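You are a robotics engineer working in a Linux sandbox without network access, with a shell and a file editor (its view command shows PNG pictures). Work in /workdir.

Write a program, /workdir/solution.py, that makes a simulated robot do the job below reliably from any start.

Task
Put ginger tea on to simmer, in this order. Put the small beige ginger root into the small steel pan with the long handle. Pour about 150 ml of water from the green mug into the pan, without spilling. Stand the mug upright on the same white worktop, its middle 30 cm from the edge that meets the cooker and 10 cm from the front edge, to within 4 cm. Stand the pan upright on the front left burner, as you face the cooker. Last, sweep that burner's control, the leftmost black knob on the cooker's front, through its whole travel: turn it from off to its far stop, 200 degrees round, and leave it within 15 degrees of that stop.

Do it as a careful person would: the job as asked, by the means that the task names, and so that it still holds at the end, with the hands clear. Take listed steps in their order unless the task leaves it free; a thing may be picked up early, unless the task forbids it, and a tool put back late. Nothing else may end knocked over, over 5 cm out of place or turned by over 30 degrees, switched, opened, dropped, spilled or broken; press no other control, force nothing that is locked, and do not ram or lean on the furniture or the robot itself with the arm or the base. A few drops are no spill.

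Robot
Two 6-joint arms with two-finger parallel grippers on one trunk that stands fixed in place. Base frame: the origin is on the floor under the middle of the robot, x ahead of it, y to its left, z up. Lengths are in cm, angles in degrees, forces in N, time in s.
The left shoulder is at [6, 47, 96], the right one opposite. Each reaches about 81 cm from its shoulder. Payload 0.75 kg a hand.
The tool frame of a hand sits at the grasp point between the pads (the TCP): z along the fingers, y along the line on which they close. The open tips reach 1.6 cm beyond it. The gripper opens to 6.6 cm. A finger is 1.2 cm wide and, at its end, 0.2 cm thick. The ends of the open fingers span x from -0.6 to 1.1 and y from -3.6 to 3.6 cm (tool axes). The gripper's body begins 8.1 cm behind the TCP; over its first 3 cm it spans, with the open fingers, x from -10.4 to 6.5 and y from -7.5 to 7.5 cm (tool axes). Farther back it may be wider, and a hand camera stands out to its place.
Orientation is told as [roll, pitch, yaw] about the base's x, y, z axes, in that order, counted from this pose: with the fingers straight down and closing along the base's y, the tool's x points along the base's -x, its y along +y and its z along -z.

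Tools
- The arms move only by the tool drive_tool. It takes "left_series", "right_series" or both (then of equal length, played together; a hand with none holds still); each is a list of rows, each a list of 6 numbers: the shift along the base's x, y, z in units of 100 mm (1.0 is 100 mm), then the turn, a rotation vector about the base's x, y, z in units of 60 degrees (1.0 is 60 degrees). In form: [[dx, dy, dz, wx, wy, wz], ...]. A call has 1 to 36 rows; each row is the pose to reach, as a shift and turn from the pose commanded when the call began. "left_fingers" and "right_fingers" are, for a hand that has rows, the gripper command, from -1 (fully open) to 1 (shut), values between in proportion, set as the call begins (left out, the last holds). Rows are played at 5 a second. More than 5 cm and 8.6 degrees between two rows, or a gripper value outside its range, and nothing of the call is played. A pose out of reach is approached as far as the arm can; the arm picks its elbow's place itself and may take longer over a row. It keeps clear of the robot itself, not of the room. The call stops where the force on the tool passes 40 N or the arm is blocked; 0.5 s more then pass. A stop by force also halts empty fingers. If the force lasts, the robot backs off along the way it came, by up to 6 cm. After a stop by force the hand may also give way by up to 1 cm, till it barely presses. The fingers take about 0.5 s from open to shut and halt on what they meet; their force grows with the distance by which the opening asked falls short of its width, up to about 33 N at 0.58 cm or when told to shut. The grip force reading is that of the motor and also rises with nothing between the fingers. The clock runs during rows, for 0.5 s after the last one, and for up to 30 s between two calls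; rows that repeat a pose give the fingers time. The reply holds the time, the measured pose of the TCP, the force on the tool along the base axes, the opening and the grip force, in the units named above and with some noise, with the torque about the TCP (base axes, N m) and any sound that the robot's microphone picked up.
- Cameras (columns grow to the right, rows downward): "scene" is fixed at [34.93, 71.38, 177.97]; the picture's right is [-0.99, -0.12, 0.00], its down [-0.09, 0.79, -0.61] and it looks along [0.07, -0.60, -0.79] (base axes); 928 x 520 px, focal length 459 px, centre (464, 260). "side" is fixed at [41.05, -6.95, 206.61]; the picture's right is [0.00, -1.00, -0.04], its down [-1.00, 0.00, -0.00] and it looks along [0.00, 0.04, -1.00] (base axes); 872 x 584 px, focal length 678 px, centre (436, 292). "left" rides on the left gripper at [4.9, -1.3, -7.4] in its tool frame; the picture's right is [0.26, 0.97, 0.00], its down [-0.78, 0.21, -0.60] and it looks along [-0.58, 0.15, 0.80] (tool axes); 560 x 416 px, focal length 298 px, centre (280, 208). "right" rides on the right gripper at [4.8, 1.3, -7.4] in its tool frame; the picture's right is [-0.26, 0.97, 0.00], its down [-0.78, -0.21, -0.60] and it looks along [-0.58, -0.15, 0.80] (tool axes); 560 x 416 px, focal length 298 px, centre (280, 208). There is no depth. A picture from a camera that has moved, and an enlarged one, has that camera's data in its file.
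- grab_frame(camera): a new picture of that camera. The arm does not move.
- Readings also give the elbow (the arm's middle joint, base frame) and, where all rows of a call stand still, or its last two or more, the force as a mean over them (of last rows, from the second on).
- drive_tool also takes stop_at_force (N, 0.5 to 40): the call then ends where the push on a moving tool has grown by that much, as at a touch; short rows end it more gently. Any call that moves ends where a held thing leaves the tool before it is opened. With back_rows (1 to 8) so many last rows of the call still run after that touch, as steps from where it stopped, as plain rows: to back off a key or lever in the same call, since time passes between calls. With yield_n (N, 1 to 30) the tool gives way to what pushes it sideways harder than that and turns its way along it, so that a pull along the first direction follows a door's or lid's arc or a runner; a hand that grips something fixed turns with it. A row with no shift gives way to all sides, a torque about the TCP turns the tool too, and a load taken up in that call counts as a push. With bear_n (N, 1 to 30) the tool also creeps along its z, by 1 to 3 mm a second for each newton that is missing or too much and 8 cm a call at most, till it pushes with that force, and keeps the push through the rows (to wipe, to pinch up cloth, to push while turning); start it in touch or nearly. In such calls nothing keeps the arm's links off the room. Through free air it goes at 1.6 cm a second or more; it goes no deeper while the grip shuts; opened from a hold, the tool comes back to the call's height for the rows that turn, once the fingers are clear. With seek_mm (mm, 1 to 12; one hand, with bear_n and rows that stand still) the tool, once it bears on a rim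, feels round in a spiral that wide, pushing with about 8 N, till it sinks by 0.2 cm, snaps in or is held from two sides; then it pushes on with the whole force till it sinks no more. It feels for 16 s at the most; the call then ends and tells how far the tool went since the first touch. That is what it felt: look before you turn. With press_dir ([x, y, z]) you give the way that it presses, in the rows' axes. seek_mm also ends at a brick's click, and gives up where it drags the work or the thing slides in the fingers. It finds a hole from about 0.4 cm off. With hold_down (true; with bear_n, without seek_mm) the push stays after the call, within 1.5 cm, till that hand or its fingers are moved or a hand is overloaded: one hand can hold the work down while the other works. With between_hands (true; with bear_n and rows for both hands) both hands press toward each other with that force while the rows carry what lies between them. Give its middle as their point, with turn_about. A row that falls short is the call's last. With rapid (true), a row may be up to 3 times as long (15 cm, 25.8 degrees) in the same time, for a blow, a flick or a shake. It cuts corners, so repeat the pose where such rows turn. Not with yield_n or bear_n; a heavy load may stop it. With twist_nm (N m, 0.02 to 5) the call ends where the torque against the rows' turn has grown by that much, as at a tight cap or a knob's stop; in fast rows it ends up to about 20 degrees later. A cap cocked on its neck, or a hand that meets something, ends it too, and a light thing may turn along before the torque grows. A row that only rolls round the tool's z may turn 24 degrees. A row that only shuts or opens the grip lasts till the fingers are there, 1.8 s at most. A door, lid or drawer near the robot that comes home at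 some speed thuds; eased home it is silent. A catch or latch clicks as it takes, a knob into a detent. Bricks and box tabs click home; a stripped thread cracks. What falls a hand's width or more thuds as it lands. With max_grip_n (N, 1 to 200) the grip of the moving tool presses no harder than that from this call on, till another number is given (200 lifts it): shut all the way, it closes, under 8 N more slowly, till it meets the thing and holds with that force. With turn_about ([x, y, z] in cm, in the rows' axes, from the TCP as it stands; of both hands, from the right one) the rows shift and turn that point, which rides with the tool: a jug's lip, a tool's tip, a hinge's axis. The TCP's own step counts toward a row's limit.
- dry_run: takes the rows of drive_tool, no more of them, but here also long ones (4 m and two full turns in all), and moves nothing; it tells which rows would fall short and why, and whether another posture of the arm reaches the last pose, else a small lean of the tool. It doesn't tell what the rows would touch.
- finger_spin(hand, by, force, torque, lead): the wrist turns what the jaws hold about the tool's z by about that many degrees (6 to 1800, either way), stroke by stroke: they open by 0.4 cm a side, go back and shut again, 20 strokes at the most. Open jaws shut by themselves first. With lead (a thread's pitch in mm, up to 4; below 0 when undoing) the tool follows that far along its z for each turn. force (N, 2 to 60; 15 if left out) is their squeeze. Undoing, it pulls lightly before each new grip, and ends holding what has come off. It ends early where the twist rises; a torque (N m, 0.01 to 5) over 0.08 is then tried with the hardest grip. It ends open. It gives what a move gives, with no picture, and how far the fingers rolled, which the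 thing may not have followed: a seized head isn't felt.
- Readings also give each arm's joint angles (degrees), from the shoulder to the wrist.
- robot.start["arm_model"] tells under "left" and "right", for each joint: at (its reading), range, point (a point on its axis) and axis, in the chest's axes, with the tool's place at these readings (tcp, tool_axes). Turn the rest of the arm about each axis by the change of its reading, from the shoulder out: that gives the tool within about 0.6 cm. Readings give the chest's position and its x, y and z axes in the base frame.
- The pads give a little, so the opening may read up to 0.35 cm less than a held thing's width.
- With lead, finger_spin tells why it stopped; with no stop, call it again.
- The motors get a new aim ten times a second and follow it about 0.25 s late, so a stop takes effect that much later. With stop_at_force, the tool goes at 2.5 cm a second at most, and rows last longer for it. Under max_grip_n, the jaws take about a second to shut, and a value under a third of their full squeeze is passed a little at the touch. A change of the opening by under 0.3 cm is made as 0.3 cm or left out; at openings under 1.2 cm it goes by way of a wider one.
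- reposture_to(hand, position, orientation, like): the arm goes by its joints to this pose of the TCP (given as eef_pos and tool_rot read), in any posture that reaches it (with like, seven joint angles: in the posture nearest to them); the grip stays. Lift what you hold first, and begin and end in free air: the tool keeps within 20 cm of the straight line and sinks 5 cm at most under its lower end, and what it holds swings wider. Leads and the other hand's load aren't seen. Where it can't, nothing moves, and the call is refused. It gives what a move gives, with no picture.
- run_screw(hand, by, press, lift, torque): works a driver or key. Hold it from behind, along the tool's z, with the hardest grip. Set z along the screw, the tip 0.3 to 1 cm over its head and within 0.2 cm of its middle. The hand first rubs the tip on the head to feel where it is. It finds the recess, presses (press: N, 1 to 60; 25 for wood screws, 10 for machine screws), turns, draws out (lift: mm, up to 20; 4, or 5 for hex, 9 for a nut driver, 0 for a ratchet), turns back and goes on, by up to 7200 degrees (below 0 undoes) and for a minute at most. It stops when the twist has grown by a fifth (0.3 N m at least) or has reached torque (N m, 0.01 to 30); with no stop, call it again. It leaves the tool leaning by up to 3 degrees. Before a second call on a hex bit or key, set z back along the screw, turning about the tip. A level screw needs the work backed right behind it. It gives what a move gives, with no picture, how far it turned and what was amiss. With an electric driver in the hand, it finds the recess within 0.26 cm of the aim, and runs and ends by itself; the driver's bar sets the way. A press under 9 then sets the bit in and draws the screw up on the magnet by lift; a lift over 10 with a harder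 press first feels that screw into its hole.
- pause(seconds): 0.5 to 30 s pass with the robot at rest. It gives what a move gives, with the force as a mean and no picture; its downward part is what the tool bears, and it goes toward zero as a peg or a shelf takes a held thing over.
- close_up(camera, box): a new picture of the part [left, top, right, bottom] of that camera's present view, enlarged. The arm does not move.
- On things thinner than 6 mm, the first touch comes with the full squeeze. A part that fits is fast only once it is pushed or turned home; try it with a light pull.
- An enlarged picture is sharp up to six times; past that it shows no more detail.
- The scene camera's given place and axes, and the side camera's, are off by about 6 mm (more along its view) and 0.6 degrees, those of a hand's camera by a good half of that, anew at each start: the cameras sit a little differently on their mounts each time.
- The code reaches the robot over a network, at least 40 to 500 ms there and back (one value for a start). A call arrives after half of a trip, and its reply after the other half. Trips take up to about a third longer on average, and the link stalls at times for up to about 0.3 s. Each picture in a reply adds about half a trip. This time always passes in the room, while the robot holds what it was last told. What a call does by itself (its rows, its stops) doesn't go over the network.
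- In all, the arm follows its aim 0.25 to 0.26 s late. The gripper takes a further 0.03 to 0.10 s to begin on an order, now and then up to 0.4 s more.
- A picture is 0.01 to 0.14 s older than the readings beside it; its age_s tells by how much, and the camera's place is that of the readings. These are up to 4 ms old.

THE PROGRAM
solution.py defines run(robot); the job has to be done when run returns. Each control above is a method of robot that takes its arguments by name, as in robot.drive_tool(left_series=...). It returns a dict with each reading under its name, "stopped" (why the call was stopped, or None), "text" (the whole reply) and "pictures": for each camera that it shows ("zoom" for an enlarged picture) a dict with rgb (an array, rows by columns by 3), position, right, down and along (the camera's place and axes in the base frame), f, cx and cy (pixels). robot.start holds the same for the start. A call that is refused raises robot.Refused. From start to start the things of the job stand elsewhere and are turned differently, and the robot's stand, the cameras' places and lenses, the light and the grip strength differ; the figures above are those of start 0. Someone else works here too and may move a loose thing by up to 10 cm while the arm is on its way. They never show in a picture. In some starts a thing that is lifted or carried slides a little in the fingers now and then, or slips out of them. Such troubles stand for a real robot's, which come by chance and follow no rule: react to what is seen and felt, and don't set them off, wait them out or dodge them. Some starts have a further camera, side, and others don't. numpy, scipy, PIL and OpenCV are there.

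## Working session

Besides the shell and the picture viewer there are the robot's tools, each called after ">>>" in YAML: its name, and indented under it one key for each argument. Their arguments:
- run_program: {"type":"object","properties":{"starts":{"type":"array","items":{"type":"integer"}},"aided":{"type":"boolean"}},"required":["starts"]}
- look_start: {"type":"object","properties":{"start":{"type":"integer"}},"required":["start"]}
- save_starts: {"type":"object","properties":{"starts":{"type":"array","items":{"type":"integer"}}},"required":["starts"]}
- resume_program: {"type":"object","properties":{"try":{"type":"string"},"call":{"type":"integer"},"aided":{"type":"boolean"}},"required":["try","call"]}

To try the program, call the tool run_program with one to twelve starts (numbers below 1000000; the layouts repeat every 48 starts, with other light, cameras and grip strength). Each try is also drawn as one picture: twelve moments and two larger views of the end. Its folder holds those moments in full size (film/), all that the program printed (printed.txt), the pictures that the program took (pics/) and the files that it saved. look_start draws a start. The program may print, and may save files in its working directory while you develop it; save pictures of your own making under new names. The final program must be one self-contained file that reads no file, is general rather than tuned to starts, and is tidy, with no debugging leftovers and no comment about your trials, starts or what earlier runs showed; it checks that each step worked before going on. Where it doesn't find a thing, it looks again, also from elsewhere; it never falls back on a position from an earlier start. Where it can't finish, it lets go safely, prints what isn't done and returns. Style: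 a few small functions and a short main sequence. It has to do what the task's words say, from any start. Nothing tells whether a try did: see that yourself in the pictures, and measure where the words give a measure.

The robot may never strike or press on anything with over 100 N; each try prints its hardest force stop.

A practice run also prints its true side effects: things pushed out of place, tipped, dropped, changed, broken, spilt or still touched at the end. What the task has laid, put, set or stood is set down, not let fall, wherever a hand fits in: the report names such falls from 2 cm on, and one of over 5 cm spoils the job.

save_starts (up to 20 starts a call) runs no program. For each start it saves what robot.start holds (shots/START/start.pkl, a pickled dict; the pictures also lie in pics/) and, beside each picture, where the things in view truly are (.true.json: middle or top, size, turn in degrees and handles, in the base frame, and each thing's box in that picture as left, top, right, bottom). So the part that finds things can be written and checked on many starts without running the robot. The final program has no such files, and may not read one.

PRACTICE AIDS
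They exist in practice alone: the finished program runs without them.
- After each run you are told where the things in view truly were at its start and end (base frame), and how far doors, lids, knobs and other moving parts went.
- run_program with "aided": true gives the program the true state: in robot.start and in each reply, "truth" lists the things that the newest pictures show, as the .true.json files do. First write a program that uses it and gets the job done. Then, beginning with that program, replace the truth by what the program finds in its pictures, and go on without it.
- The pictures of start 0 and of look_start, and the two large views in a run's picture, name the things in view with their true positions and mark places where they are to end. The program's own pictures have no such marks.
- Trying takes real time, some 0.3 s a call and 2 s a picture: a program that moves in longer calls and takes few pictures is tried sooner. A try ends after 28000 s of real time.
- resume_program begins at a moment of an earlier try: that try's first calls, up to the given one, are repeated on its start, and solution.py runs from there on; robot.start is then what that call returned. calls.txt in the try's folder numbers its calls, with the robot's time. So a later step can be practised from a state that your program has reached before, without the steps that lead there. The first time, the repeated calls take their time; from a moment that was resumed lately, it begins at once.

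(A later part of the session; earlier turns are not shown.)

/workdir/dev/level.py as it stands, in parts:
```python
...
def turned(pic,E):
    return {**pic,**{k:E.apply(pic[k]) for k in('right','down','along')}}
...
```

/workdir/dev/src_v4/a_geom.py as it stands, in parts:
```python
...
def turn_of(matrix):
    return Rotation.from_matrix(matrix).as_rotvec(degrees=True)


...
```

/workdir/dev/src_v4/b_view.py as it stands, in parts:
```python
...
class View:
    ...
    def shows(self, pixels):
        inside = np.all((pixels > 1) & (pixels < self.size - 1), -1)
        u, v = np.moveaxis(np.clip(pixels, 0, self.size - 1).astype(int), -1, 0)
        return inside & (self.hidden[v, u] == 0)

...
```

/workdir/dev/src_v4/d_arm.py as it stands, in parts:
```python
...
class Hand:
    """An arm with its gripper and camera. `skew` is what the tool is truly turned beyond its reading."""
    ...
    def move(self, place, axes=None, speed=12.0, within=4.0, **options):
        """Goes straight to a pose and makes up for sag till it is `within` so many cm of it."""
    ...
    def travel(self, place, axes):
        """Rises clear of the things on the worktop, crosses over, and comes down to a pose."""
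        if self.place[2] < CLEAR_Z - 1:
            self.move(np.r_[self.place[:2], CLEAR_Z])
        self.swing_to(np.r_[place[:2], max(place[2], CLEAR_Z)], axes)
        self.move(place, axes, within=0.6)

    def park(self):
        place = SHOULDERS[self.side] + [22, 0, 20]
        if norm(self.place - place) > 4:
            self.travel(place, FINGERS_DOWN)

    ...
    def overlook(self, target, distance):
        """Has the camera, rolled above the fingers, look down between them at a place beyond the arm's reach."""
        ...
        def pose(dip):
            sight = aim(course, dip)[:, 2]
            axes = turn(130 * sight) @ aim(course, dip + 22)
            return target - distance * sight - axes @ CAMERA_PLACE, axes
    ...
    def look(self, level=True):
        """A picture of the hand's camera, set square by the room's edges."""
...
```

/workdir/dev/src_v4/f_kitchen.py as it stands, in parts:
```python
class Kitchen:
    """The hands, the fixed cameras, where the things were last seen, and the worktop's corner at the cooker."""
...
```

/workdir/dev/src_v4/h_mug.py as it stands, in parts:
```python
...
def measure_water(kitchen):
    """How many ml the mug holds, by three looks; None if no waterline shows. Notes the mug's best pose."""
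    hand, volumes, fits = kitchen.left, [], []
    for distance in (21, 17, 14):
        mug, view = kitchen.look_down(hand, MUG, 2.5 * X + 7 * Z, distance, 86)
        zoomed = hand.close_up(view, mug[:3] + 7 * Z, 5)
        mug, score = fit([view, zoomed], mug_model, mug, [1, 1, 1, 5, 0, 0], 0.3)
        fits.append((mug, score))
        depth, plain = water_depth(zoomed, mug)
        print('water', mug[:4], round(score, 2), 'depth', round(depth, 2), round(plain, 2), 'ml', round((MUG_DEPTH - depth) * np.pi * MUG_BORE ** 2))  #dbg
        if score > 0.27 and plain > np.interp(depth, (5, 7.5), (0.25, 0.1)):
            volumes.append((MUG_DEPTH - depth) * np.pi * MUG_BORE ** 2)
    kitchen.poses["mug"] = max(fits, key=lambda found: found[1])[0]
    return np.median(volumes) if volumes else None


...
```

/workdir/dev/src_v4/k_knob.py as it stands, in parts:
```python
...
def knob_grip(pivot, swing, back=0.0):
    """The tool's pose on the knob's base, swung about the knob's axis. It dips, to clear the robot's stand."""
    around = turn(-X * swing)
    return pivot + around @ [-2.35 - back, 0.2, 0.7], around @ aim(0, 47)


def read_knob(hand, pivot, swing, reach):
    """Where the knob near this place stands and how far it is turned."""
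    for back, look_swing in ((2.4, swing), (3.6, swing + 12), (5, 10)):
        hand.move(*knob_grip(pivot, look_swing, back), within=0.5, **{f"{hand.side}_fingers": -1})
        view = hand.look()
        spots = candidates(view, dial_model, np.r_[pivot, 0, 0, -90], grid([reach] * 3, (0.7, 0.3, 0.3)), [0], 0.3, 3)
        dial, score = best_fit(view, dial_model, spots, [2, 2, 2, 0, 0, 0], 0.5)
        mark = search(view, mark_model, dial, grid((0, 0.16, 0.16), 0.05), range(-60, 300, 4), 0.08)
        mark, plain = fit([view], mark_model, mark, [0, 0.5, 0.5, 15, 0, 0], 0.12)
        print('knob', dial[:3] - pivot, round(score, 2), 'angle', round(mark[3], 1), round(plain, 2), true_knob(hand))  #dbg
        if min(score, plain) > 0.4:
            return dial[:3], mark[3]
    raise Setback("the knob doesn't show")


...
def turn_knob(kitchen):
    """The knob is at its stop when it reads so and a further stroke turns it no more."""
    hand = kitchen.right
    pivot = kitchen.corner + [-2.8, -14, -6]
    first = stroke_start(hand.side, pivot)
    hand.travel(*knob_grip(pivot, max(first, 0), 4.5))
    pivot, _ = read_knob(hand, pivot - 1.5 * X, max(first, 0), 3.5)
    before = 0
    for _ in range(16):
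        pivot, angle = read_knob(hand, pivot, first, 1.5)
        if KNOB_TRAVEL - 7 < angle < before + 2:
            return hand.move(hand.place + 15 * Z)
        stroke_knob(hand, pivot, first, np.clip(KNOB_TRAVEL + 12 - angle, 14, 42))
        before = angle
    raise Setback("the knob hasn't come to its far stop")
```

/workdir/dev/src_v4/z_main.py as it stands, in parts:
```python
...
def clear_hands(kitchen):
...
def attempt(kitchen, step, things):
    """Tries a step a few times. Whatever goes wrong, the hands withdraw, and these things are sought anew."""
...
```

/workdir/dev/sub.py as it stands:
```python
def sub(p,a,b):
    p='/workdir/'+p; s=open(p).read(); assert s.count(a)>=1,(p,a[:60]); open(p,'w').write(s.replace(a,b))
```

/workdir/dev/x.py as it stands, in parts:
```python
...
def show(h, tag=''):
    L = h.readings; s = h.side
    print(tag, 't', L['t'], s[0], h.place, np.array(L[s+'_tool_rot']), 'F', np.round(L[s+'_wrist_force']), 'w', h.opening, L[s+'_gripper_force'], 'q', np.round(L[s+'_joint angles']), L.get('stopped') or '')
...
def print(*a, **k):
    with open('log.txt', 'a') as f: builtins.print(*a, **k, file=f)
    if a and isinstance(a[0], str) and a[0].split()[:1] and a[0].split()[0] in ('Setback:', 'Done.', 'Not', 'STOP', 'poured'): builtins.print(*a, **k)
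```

View /workdir/dev/v_a.png

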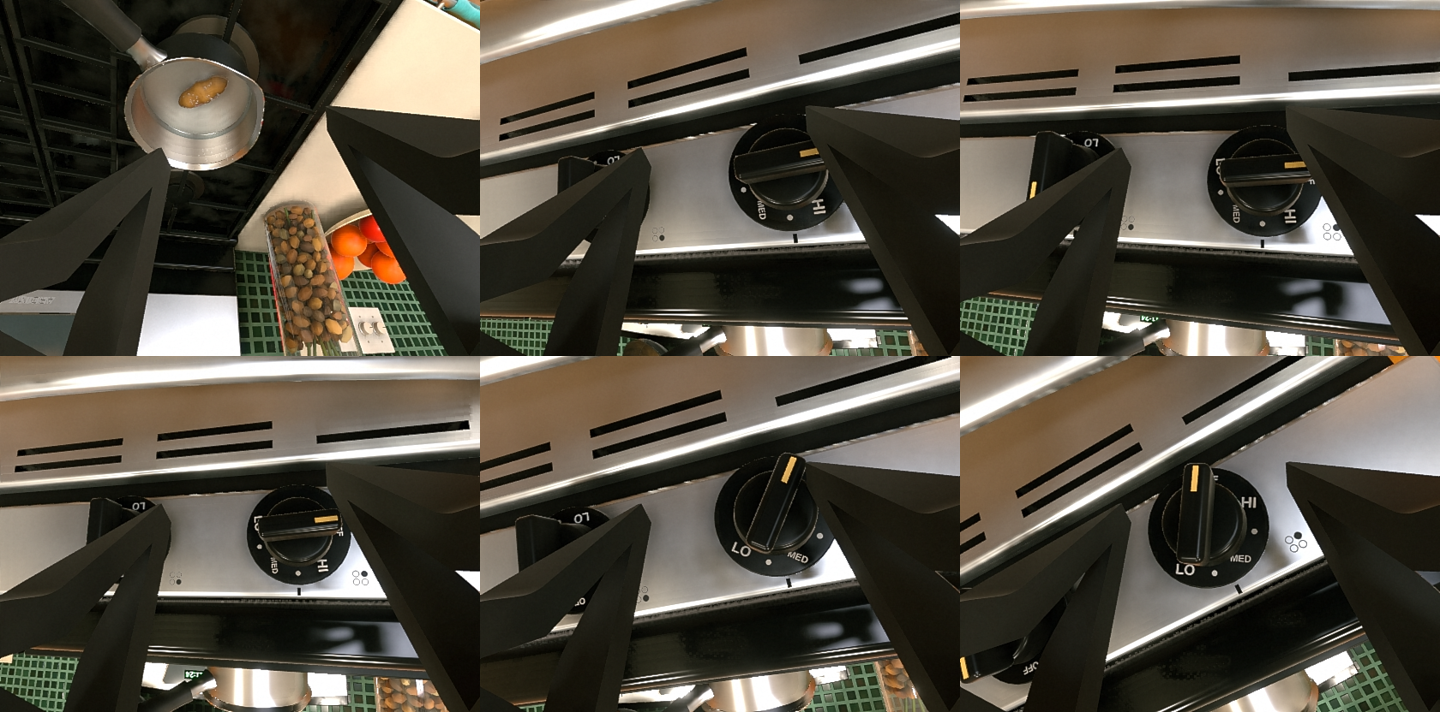

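```bash
cd /workdir; tail -32 runs/088_start14401/log.txt | cut -c1-200; echo; for f in runs/088_start*/log.txt; do echo $f $(grep -m2 "^knob" $f | cut -c1-90); done; sed -n 1,53p src/d_arm.py
```

```text
over [ 0.15 -0.04  1.8 ] [-4.5  3.6  6.1]
further [ 0.22 -0.16  0.58] [-2.1 -8.  15.9]
down 
off burner [-0.18  1.46  0.55] 0.65
knob [ 3.5  -2.35  0.02] 0.97 angle 1.2 0.88 None
knob [ 0.02  0.12 -0.03] 0.99 angle 1.4 0.77 None
at [-2.42 -0.1   0.53] [-5.4 -6.6  6.1]
turned 42 3.53 [-3.18 -0.08  0.13] [-23.  -16.7  14.4]
knob [ 0.09 -0.01  0.46] 0.93 angle 36.8 0.83 None
at [-1.77  0.41  1.16] [-7.  -7.8  1.8]
STOP stopped in row 9 (right hand): the force on the tool passed its limit at 40
turned 42 5.91 [-2.56 -0.14  1.03] [-1.8 -2.5  0.8]
knob [-0.08 -0.01 -0.3 ] 0.89 angle 58.7 0.86 None
at [-2.15  0.11  0.62] [-6.1 -8.5  4.4]
turned 42 5.63 [-3.07  0.19  0.04] [-21.4 -12.9   5. ]
knob [-0.05 -0.02 -0.  ] 0.9 angle 83.8 0.82 None
at [-2.2   0.11  1.03] [-6.6 -6.9  2.7]
turned 42 4.03 [-3.22  0.1   1.2 ] [-27.4 -17.7  18.5]
knob [ 0.02  0.04 -0.05] 0.96 angle 138.2 0.66 None
at [-2.2   0.17  0.82] [-5.2 -6.   4.5]
turned 42 3.81 [-3.22  0.07  0.65] [-27.9 -19.9  18.1]
STOP stopped in row 1 (right hand): the force on the tool passed its limit at 40
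knob [ 0.01 -0.03 -0.02] 0.98 angle 179.2 0.55 None
at [-2.24 -0.18  0.56] [-6.3 -7.2  2.9]
turned 33 3.7 [-3.03  0.07  0.34] [-24.  -14.4  14.3]
knob [-0.03  0.03 -0.05] 0.98 angle 198.7 0.73 None
at [-1.98  0.22  0.68] [-5.8 -7.1  5.3]
STOP stopped in row 3 (right hand): the held thing left the tool; the commanded 
turned 14 3.64 [-2.57  0.12  0.26] [ -9.9 -11.4  -0.7]
knob [ 0.12 -0.03  0.26] 0.98 angle 196.4 0.6 None
Done.

runs/088_start14400/log.txt knob [ 1.29 0.12 -0.63] 0.97 angle -0.1 0.66 None knob [0.09 0.1 0.06] 0.93 angle 0.3 0.61 None
runs/088_start14401/log.txt knob [ 3.5 -2.35 0.02] 0.97 angle 1.2 0.88 None knob [ 0.02 0.12 -0.03] 0.99 angle 1.4 0.77 None
runs/088_start14402/log.txt knob [ 1.56 -1.01 0.39] 0.98 angle 0.2 0.87 None knob [-0.21 -0.03 -0.28] 0.95 angle 0.1 0.82 None
runs/088_start14403/log.txt knob [ 1.51 -1.21 -0.55] 0.97 angle 0.0 0.92 None knob [0.2 0.26 0.34] 0.97 angle 0.1 0.97 None
runs/088_start14406/log.txt knob [ 2.45 -1.48 0.61] 0.98 angle -0.1 0.75 None knob [-0.14 0.09 0.01] 0.98 angle -0.1 0.84 None
runs/088_start14417/log.txt knob [ 0.56 -0.46 -0.36] 0.97 angle 0.1 0.69 None knob [ 0.31 -0.07 0.26] 0.97 angle -0.0 0.65 None
runs/088_start14421/log.txt knob [ 1.79 0.13 -0.19] 0.98 angle -0.1 0.73 None knob [-0.24 0.17 -0.15] 0.98 angle 0.0 0.75 None
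runs/088_start14422/log.txt knob [ 0.84 -0.86 -0.28] 0.98 angle -0.1 0.95 None knob [-0.08 -0.06 -0.05] 0.99 angle 1.0 0.93 None
runs/088_start14423/log.txt knob [ 1.49 0.23 -0.16] 0.99 angle -0.1 0.93 None knob [-0.1 0.05 -0. ] 0.98 angle 1.3 0.78 None
runs/088_start14427/log.txt knob [ 0.55 1.16 -0.16] 0.98 angle 0.1 0.93 None knob [-1.08 0.04 -0.44] 0.98 angle -0.1 0.87 None
runs/088_start14429/log.txt knob [ 2.99 -0.89 0.02] 0.94 angle -0.0 0.63 None knob [ 0.1 0.23 -0.05] 0.9 angle 0.1 0.71 None
runs/088_start14441/log.txt knob [ 2.42 -0.28 0.22] 0.97 angle -0.1 0.64 None knob [0.06 0.24 0.06] 0.98 angle -0.0 0.73 None


# ---------------------------------------------------------------- the arms

class Setback(Exception):
    """A step has gone wrong and has to be begun again."""


def postures(side, place, axes):
    """Both sets of joint angles (wrist bent either way) that reach a pose; none if it is too far."""
    mirror = -1 if side == "left" else 1
    span = span_of(side, place, axes)
    reach = norm(span)
    if not 9 < reach < UPPER_ARM + FOREARM - 0.3:
        return []
    lift, fold = (np.degrees(np.arccos((a * a + reach * reach - b * b) / (2 * a * reach)))
                  for a, b in ((UPPER_ARM, FOREARM), (FOREARM, UPPER_ARM)))
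    waist, lean = bearing(span), angle_between(Z, span)
    at_wrist = (turn(Z * waist) @ turn(Y * (lean + fold))).T @ axes
    bend = angle_between(Z, at_wrist[:, 2])
    first = bearing(at_wrist[:, 2])
    last = bearing((turn(Z * first) @ turn(Y * bend)).T @ at_wrist[:, 0])
    return [np.array([mirror * waist, lean - lift - ELBOW_OFFSET, 0, lift + fold + ELBOW_OFFSET,
                      mirror * wrap(first + flip), sign * bend, mirror * wrap(last + flip)])
            for flip, sign in ((0, 1), (180, -1))]


def leeway(joints):
    """Degrees that the joint nearest to its stop has left."""
    return np.delete(np.minimum(joints - JOINT_RANGE[:, 0], JOINT_RANGE[:, 1] - joints), 2).min()


def wrist_ease(joints):
    return np.minimum(joints - JOINT_RANGE[:, 0], JOINT_RANGE[:, 1] - joints)[4:].min()


def span_of(side, place, axes):
    """From the shoulder to the wrist."""
    return place - HAND_LENGTH * axes[:, 2] - SHOULDERS[side]


def in_reach(side, place, axes):
    return (norm(span_of(side, place, axes)) < FULL_STRETCH - 0.2
            and any(leeway(joints) > 5 for joints in postures(side, place, axes)))


def drawn_in(side, place, axes):
    """The place itself or, if it is too far, the nearest one on its level that the arm stretches to."""
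    span = span_of(side, place, axes)
    excess = norm(span[:2]) - np.sqrt(max(FULL_STRETCH ** 2 - span[2] ** 2, 0))
    return place - max(excess, 0) * heading(bearing(span))
```

```bash
cd /workdir; cat dev/mk.sh; cat dev/e43.py; sed -n 68,100p src/d_arm.py; grep -n "def show" -A16 dev/x.py
```

```text
#!/bin/bash
# mk.sh exp.py : src/[a-y]_*.py + dev/x.py + exp ; mk.sh dev : all + aids ; no argument: the final program
cd /workdir
if [ $# -eq 0 ]; then cat src/[a-z]_*.py | grep -v '#dbg$' > solution.py
elif [ "$1" = dev ]; then cat src/[a-z]_*.py dev/x.py > solution.py
else cat src/[a-y]_*.py dev/x.py "$@" > solution.py; fi
python3 -m py_compile solution.py && echo built
def run(robot):
    START.update(robot.start)
    kitchen = Kitchen(robot)
    attempt(kitchen, Kitchen.survey, ())
    kitchen.poses.pop('ginger')
    attempt(kitchen, add_water, (MUG, PAN))
    clear_hands(kitchen)

class Hand:
    """An arm with its gripper and camera. `skew` is what the tool is truly turned beyond its reading."""

    def __init__(self, robot, side, readings):
        self.robot, self.side, self.readings = robot, side, readings
        self.skew = np.eye(3)
        self.load = self.hold = self.taken_at = None

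    def call(self, control, **arguments):
        reply = getattr(self.robot, control)(**arguments)
        self.readings.update(reply)
        return reply

    def reading(self, name):
        return np.array(self.readings[f"{self.side}_{name}"], float)

    @property
    def place(self):
        return self.reading("eef_pos")

    @property
    def read_axes(self):
        return Rotation.from_euler("xyz", self.reading("tool_rot"), degrees=True).as_matrix() @ FINGERS_DOWN

    @property
    def axes(self):
        return self.read_axes @ self.skew

    @property
    def opening(self):
        return float(self.reading("grip_width"))

10:def show(h, tag=''):
11-    L = h.readings; s = h.side
12-    print(tag, 't', L['t'], s[0], h.place, np.array(L[s+'_tool_rot']), 'F', np.round(L[s+'_wrist_force']), 'w', h.opening, L[s+'_gripper_force'], 'q', np.round(L[s+'_joint angles']), L.get('stopped') or '')
13-def keep(h, pic, name):
14-    pickle.dump({'pic': pic, 'state': {k: v for k, v in h.readings.items() if k not in ('pictures', 'arm_model')}, 'skew': h.skew}, open(name+'.pkl', 'wb'))
15-    Image.fromarray(np.asarray(pic['rgb'])).save(name+'.png')
16-def snap(h, name, level=True):
17-    v = h.look(level); keep(h, h.readings['pictures'][h.side], name); return v
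18-def zoom(h, cam, P, r, name=None):
19-    v = View(START['pictures'][cam]); u, w = v.project(np.asarray(P, float)); s = r*v.scale(np.asarray(P, float))
20-    box = [max(0, u-s), max(0, w-s), min(v.size[0], u+s), min(v.size[1], w+s)]
21-    p = h.call('close_up', camera=cam, box=[int(round(b)) for b in box])['pictures']['zoom']
22-    if name: keep(h, p, name)
23-    return View(p)
24-def truth(h, name):
25-    for t in h.readings.get('truth') or []:
26-        if t['name'] == name: return t
```

```bash
cd /workdir; cat > dev/e44.py <<'E'
_tk = turn_knob
def turn_knob(kitchen):
    print('corner', kitchen.corner, 'burner', kitchen.burner, 'pan', kitchen.poses['pan'], 'skew', turn_of(kitchen.right.skew))
    old = Hand.call
    def call(self, control, **a):
        r = old(self, control, **a)
        if control != 'grab_frame' and len(SEEN) < 22: SEEN.append(1); show(self, control[:5])
        return r
    Hand.call = call
    try: _tk(kitchen)
    finally: Hand.call = old
SEEN = []
E
dev/mk.sh src/z_main.py dev/e44.py; sed -n 1,9p dev/x.py; tail -30 dev/x.py
```

```text
built


# ---- development aids
import pickle
from PIL import Image
np.set_printoptions(precision=2, suppress=True, linewidth=200)
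def hands(robot):
    readings = dict(robot.start)
    return Hand(robot, "left", readings), Hand(robot, "right", readings)
COUNT = [0]
def _logged(self, control, **arguments):
    reply = _call(self, control, **arguments); COUNT[0] += 1
    for cam, pic in reply.get('pictures', {}).items():
        state = {k: v for k, v in self.readings.items() if k not in ('pictures', 'arm_model', 'text')}
        pickle.dump({'pic': pic, 'state': state, 'skew': self.skew, 'cam': cam}, open(f'p{COUNT[0]:03d}.pkl', 'wb'))
    return reply
Hand.call = _logged
def true_knob(h):
    t = truth(h, 'front left knob'); return t and ('true', t['now'])
def true_tilt(h, thing):
    if 'truth' not in h.readings: return ''
    zoom(h, 'scene', h.place+4*h.axes[:, 2], 17); t = truth(h, {'pan': 'milk pan', 'ginger': 'ginger root'}.get(thing.name, thing.name))
    return t and ('true', t['tilt'], t['foot_top_z'][0])
def true_edge(h, course):
    t = truth(h, 'mug'); p = truth(h, 'milk pan')
    if not (t and p): return None
    a = turn(-heading(course)*t['tilt']) @ turn(Z*(course+180))
    return turn(-Z*course) @ (np.array(t['centre'])-a@[1.9, MUG_RADIUS, 4.75]-true_pan(h)[:3])

def true_error(h, mug, pan):
    t = truth(h, 'mug'); p = truth(h, 'milk pan')
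    if not (t and p): return None
    c = bearing(pan[:3]-SHOULDERS['left'])-12; a = axes_of(mug)
    low = mug[:3]+MUG_RADIUS*a@unit(-a[2]*[1, 1, 0])
    return 'err', (turn(-Z*c) @ (mug[:3]+a@[1.9, 0, 4.75]-pan[:3]-np.array(t['centre'])+true_pan(h)[:3])).round(1), 'edge', (turn(-Z*c) @ (low-pan[:3])).round(1)
import builtins
def print(*a, **k):
    with open('log.txt', 'a') as f: builtins.print(*a, **k, file=f)
    if a and isinstance(a[0], str) and a[0].split()[:1] and a[0].split()[0] in ('Setback:', 'Done.', 'Not', 'STOP', 'poured'): builtins.print(*a, **k)
```

>>> run_program:
  starts: [24027]

```text
start 24027: the program ran to its end; ended at 337 s after 214 calls; force stops 3, the hardest at 50 N; side effects: none; picture: runs/095_start24027/film.png
truly, at the start (base frame, cm): ginger root middle [38.2, 4.4, 92.4], turned -72.0 degrees; milk pan middle [56.9, 6.9, 96.3], turned -125.0 degrees; mug middle [43.4, 17.9, 96.1], turned 150.0 degrees; left worktop top [49.0, 28.0, 91.4], turned -90.0 degrees; front left ring top [51.5, -21.5, 94.6], turned -90.0 degrees; front left knob middle [31.8, -17.9, 85.3], turned to 0.0 degrees (shut 0.0, open 200.0); back right knob middle [31.8, -55.0, 85.3], turned to 0.0 degrees (shut 0.0, open 200.0); burner cap middle [51.5, -62.5, 92.7], turned -90.0 degrees; back left knob middle [31.8, -29.0, 85.3], turned to 0.0 degrees (shut 0.0, open 200.0); front right knob middle [31.8, -66.1, 85.3], turned to 0.0 degrees (shut 0.0, open 200.0); burner cap middle [51.5, -21.5, 92.7], turned -90.0 degrees; right hob grate middle [63.2, -59.6, 92.7], turned -90.0 degrees; left hob grate middle [63.2, -24.4, 92.7], turned -90.0 degrees
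truly, at the end (base frame, cm): ginger root middle [52.0, -21.8, 96.1], turned -42.0 degrees; milk pan middle [47.5, -27.7, 99.5], turned -130.0 degrees; mug middle [45.3, 25.9, 96.1], turned 161.0 degrees; left worktop top [49.0, 28.0, 91.4], turned -90.0 degrees; front left ring top [51.5, -21.5, 94.6], turned -90.0 degrees; front left knob middle [31.8, -17.9, 85.3], turned to 200.0 degrees (shut 0.0, open 200.0); back right knob middle [31.8, -55.0, 85.3], turned to 0.0 degrees (shut 0.0, open 200.0); back left knob middle [31.8, -29.0, 85.3], turned to 0.0 degrees (shut 0.0, open 200.0); front right knob middle [31.8, -66.1, 85.3], turned to 0.0 degrees (shut 0.0, open 200.0); burner cap middle [51.5, -62.5, 92.7], turned -90.0 degrees; burner cap middle [51.5, -21.5, 92.7], turned -90.0 degrees; right hob grate middle [63.2, -59.6, 92.7], turned -90.0 degrees
truly, parts that move: front left knob turns from 0 (shut) to 200 (open) degrees: 0 at the start, 0 to 200 on the way, 200 at the end; back right knob turns from 0 (shut) to 200 (open) degrees: 0 at the start, 0 to 0 on the way, 0 at the end; back left knob turns from 0 (shut) to 200 (open) degrees: 0 at the start, 0 to 0 on the way, 0 at the end; front right knob turns from 0 (shut) to 200 (open) degrees: 0 at the start, 0 to 0 on the way, 0 at the end; utensil drawer slides from 0 (shut) to 400 (open) mm: 0 at the start, 0 to 0 on the way, 0 at the end; oven door turns from 0 (shut) to 88 (open) degrees: -0 at the start, -0 to -0 on the way, -0 at the end
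poured 142.39268702395748
STOP stopped in row 2 (right hand): the force on the tool passed its limit at 50
STOP stopped in row 2 (right hand): the force on the tool passed its limit at 40
STOP stopped in row 2 (right hand): the force on the tool passed its limit at 40
Setback: the right arm is blocked
STOP stopped in row 4 (right hand): the held thing left the tool; the commanded 
STOP stopped in row 9 (right hand): the held thing left the tool; the commanded 
STOP stopped in row 3 (right hand): the held thing left the tool; the commanded 
Done.
```

```bash
cd /workdir; sed -n '/^off burner/,$p' runs/095_start24027/log.txt | cut -c1-230; grep "^corner" runs/095_start24027/log.txt | cut -c1-200
```

```text
off burner [ 1.37 -0.79  0.56] 0.58
corner [36.82 -3.9  91.4 ] burner [ 51.07 -20.65  94.6 ] pan [  50.84  -21.91   94.6  -125.      0.      0.  ] skew [-4.13  2.28  0.06]
repos t 233.1 r [ 27.25 -17.49 106.93] [ -6.9 -44.1   1.9] F [ 3. 14.  2.] w 6.56 0.1 q [ 77.  -6.   0. 106. -45.  79.  86.] 
drive t 235.7 r [ 26.88 -16.95  87.77] [  0.7 -46.8  -1.8] F [-2. 11. 11.] w 6.6 1.0 q [ 78.  11.   0. 129. -65.  52. 127.] 
drive t 236.7 r [ 26.86 -16.78  85.96] [ -4.3 -45.5   2.9] F [ 2. 16. -2.] w 6.6 1.5 q [ 78.  14.   0. 128. -64.  52. 125.] 
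drive t 237.8 r [ 26.84 -16.89  85.71] [ -4.6 -45.    2.7] F [  4.  27. -10.] w 6.6 1.6 q [ 78.  15.   0. 128. -63.  52. 125.] 
drive t 238.8 r [ 26.83 -16.8   85.73] [ -4.1 -45.    2.1] F [ 1.  2. -0.] w 6.6 0.5 q [ 78.  15.   0. 127. -63.  52. 125.] stopped in row 2 (right hand): the force on the tool passed its limit at 50 N (the readings are from after
STOP stopped in row 2 (right hand): the force on the tool passed its limit at 50
drive t 239.8 r [ 26.83 -16.84  85.73] [ -4.4 -45.    2.4] F [  3.  15. -11.] w 6.6 1.3 q [ 78.  15.   0. 127. -63.  52. 125.] 
drive t 240.9 r [ 26.87 -16.9   85.72] [ -5.2 -44.9   3.4] F [ -5.  21. -16.] w 6.6 1.1 q [ 78.  15.   0. 127. -63.  52. 124.] 
drive t 242.1 r [ 26.88 -16.82  85.72] [ -4.9 -44.8   3.2] F [ 1.  3. -0.] w 6.6 0.9 q [ 78.  15.   0. 127. -63.  52. 124.] stopped in row 2 (right hand): the force on the tool passed its limit at 40 N (the readings are from after
STOP stopped in row 2 (right hand): the force on the tool passed its limit at 40
drive t 243.1 r [ 26.89 -16.91  85.7 ] [ -5.3 -44.7   3.6] F [-6. 14. -9.] w 6.6 0.5 q [ 78.  15.   0. 127. -63.  51. 124.] 
drive t 244.1 r [ 26.9  -16.95  85.68] [ -5.2 -44.6   3.5] F [-16.  23. -11.] w 6.6 1.5 q [ 78.  15.   0. 128. -63.  51. 124.] 
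drive t 245.3 r [ 26.89 -16.84  85.69] [ -4.8 -44.5   3.1] F [0. 4. 0.] w 6.6 1.0 q [ 78.  15.   0. 127. -63.  51. 124.] stopped in row 2 (right hand): the force on the tool passed its limit at 40 N (the readings are from after th
STOP stopped in row 2 (right hand): the force on the tool passed its limit at 40
Setback: the right arm is blocked
corner [36.82 -3.9  91.4 ] burner [ 51.07 -20.65  94.6 ] pan [  50.84  -21.91   94.6  -125.      0.      0.  ] skew [-4.13  2.28  0.06]
repos t 258.3 r [ 27.16 -17.84 107.91] [ -4.5 -44.7   0.1] F [1. 0. 6.] w 6.56 0.0 q [ 77.  -8.   0. 106. -45.  79.  87.] 
drive t 261.2 r [ 27.19 -17.49  86.25] [ -4.2 -45.7   0.2] F [-1.  2.  7.] w 6.56 0.6 q [ 77.  14.   0. 128. -63.  53. 125.] 
drive t 262.2 r [ 27.57 -17.57  86.04] [ -4.  -45.5   0.3] F [-3.  3.  5.] w 6.6 0.6 q [ 77.  14.   0. 128. -64.  52. 125.] 
knob [-0.11  2.43  0.03] 0.98 angle 164.5 0.75 None
drive t 264.2 r [ 27.7  -15.9   85.15] [ 19.8 -42.4  -8.3] F [ 1. 12. -7.] w 6.56 0.1 q [ 73.  11.   0. 137. -90.  35. 152.] 
drive t 265.2 r [ 27.75 -15.63  86.1 ] [ 22.  -42.6  -9.7] F [ 2. 10. -8.] w 6.56 0.0 q [ 73.   9.   0. 137. -90.  35. 153.] 
knob [-0.84 -0.18 -0.24] 0.99 angle 166.8 0.72 None
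drive t 266.7 r [ 27.75 -15.75  85.78] [ 20.4 -41.7  -7.6] F [-1.  2. -9.] w 6.56 0.0 q [ 72.   9.   0. 137. -89.  33. 150.] 
drive t 268.1 r [ 29.24 -15.57  86.21] [ 21.1 -41.1  -8.6] F [-4. -2. -4.] w 6.56 0.0 q [ 69.   9.   0. 136. -88.  31. 148.] 
drive t 269.8 r [ 29.36 -15.5   86.19] [ 21.6 -40.6  -9. ] F [-11.  -9.  -1.] w 6.6 1.4 q [ 68.   9.   0. 135. -88.  31. 148.] 
at [-2.21  0.4   0.92] [-11.1  -8.7  -0.9]
drive t 273.0 r [ 29.38 -15.45  86.23] [ 22.2 -40.3 -10.1] F [-7. -6.  3.] w 4.9 13.3 q [ 69.   9.   0. 135. -88.  31. 148.] 
drive t 274.9 r [ 29.85 -15.64  86.46] [  2.8 -41.7   3.2] F [1. 0. 3.] w 3.91 12.3 q [ 70.  12.   0. 128. -67.  40. 119.] stopped in row 4 (right hand): the held thing left the tool; the commanded pose is now the measured one
STOP stopped in row 4 (right hand): the held thing left the tool; the commanded 
turned 42 3.91 [-1.72 -0.57  1.13] [1.3 0.3 2.6]
drive t 276.6 r [ 29.85 -15.64  86.46] [  3.  -41.7   2.9] F [ 0. -0.  1.] w 6.6 0.1 q [ 70.  12.   0. 128. -67.  40. 120.] 
knob [0.1  0.01 0.  ] 0.98 angle 179.0 0.89 None
at [-2.15  0.17  0.65] [-5.5 -9.2  4.6]
STOP stopped in row 9 (right hand): the held thing left the tool; the commanded 
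turned 33 3.37 [-2.03 -0.1   0.53] [0.2 5.4 2.1]
knob [0.   0.02 0.03] 0.99 angle 195.4 0.85 None
at [-2.37  0.44  1.26] [-5.5 -9.1  4.6]
STOP stopped in row 3 (right hand): the held thing left the tool; the commanded 
turned 17 3.88 [-2.06 -0.18  1.2 ] [0.1 0.7 1.5]
knob [-0.01 -0.05  0.03] 0.99 angle 197.5 0.82 None
at [-2.02  0.24  1.15] [-6.  -8.1  2.8]
turned 15 5.95 [-1.39  0.05  1.52] [  2.9 -11.6   0.6]
knob [-0.08  0.   -0.14] 0.96 angle 199.3 0.94 None
Done.
corner [(array([36.79, -3.99]), 0.95), (array([36.82, -3.9 ]), 0.84)] [-1.29 -0.89 -0.32]
corner [36.82 -3.9  91.4 ] burner [ 51.07 -20.65  94.6 ] pan [  50.84  -21.91   94.6  -125.      0.      0.  ] skew [-4.13  2.28  0.06]
corner [36.82 -3.9  91.4 ] burner [ 51.07 -20.65  94.6 ] pan [  50.84  -21.91   94.6  -125.      0.      0.  ] skew [-4.13  2.28  0.06]
```

```bash
cd /workdir/dev; cat > ed.py <<'E'
from sub import sub
sub('src/k_knob.py', '''def read_knob(hand, pivot, swing, reach):
    """Where the knob near this place stands and how far it is turned."""
    for back, look_swing in ((2.4, swing), (3.6, swing + 12), (5, 10)):
        hand.move(*knob_grip(pivot, look_swing, back), within=0.5, **{f"{hand.side}_fingers": -1})
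''', '''def read_knob(hand, pivot, swing, reach, off=(0, 0, 0)):
    """Where the knob near this place stands and how far it is turned, seen from so much farther off."""
    for back, look_swing in ((2.4, swing), (3.6, swing + 12), (5, 10)):
        hand.move(*knob_grip(pivot + off, look_swing, back), within=0.5, **{f"{hand.side}_fingers": -1})
''')
sub('src/k_knob.py', '''    hand.travel(*knob_grip(pivot, max(first, 0), 4.5))
    pivot, _ = read_knob(hand, pivot - 1.5 * X, max(first, 0), 3.5)
''', '''    level, over_knob = max(first, 0), (-2.1, 0, 5)
    hand.travel(*knob_grip(pivot + over_knob, level, 2.4))
    pivot, _ = read_knob(hand, pivot, level, 4, over_knob)
    hand.move(*knob_grip(pivot, level, 4.2), speed=6, within=1.5)
''')
sub('src/h_mug.py', '''    """How many ml the mug holds, by three looks; None if no waterline shows. Notes the mug's best pose."""
    hand, volumes, fits = kitchen.left, [], []
''', '''    """How many ml the mug holds, by three looks; None if no waterline shows. Notes the mug's pose."""
    hand, volumes, poses = kitchen.left, [], []
''')
sub('src/h_mug.py', '''        fits.append((mug, score))
''', '''        poses.append(np.r_[mug[:3], mug[3] % 360, 0, 0])
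''')
sub('src/h_mug.py', '''    kitchen.poses["mug"] = max(fits, key=lambda found: found[1])[0]
''', '''    kitchen.poses["mug"] = np.median(poses, axis=0)
''')
E
python3 ed.py; cd ..; cat > dev/e45.py <<'E'
def run(robot):
    START.update(robot.start)
    kitchen = Kitchen(robot)
    kitchen.locate = lambda *things: None
    attempt(kitchen, Kitchen.survey, ())
    kitchen.park()
    kitchen.right.overlook(kitchen.corner + [15.5, -17.5, 15], 22); kitchen.right.look()
    attempt(kitchen, turn_knob, ())
    clear_hands(kitchen)
E
grep -n "def put_pan" -A45 src/i_pan.py; grep -n "EAR_COURSE" src/*.py | head; grep -n 'poses\["mug"\]' src/*.py
```

```text
123:def put_pan(kitchen):
124-    if kitchen.on_worktop(PAN):
125-        kitchen.burner = find_burner(kitchen)
126-        shift = take_pan(kitchen)
127-        lift_pan(kitchen)
128-        stand_pan(kitchen, shift)
129-    for near_enough in (2.3, 2.8, 3.5):
130-        pan = pan_on_cooker(kitchen)
131-        if norm(pan[:2] - kitchen.burner[:2]) < near_enough:
132-            return
133-        nudge_pan(kitchen, pan)
134-    raise Setback("the pan doesn't stand on the burner's middle")
src/a_geom.py:25:MUG_RADIUS, MUG_BORE, MUG_HEIGHT, MUG_DEPTH, EAR_COURSE = 3.87, 3.5, 9.5, 8.9, 162
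src/h_mug.py:173:    stand = np.r_[goal[:2] - 0.9 * heading(EAR_COURSE)[:2], kitchen.poses["mug"][2], EAR_COURSE, 0, 0]
src/h_mug.py:175:    axes = turn(Z * (EAR_COURSE - bearing(axes @ HOOKED_AXES[:, 0]))) @ axes
src/h_mug.py:35:    kitchen.poses["mug"] = np.median(poses, axis=0)
src/h_mug.py:55:    hand, mug = kitchen.left, kitchen.poses["mug"]
src/h_mug.py:65:    shift, kitchen.poses["mug"] = mug[:3] - kitchen.poses["mug"][:3], mug
src/h_mug.py:173:    stand = np.r_[goal[:2] - 0.9 * heading(EAR_COURSE)[:2], kitchen.poses["mug"][2], EAR_COURSE, 0, 0]
src/h_mug.py:187:    kitchen.poses["mug"] = stand
src/h_mug.py:200:        if not short and norm(placed(0.9 * X, kitchen.poses["mug"])[:2] - goal[:2]) < 2.3:
```

```bash
cd /workdir; dev/mk.sh src/z_main.py dev/e45.py
```

```text
built
```

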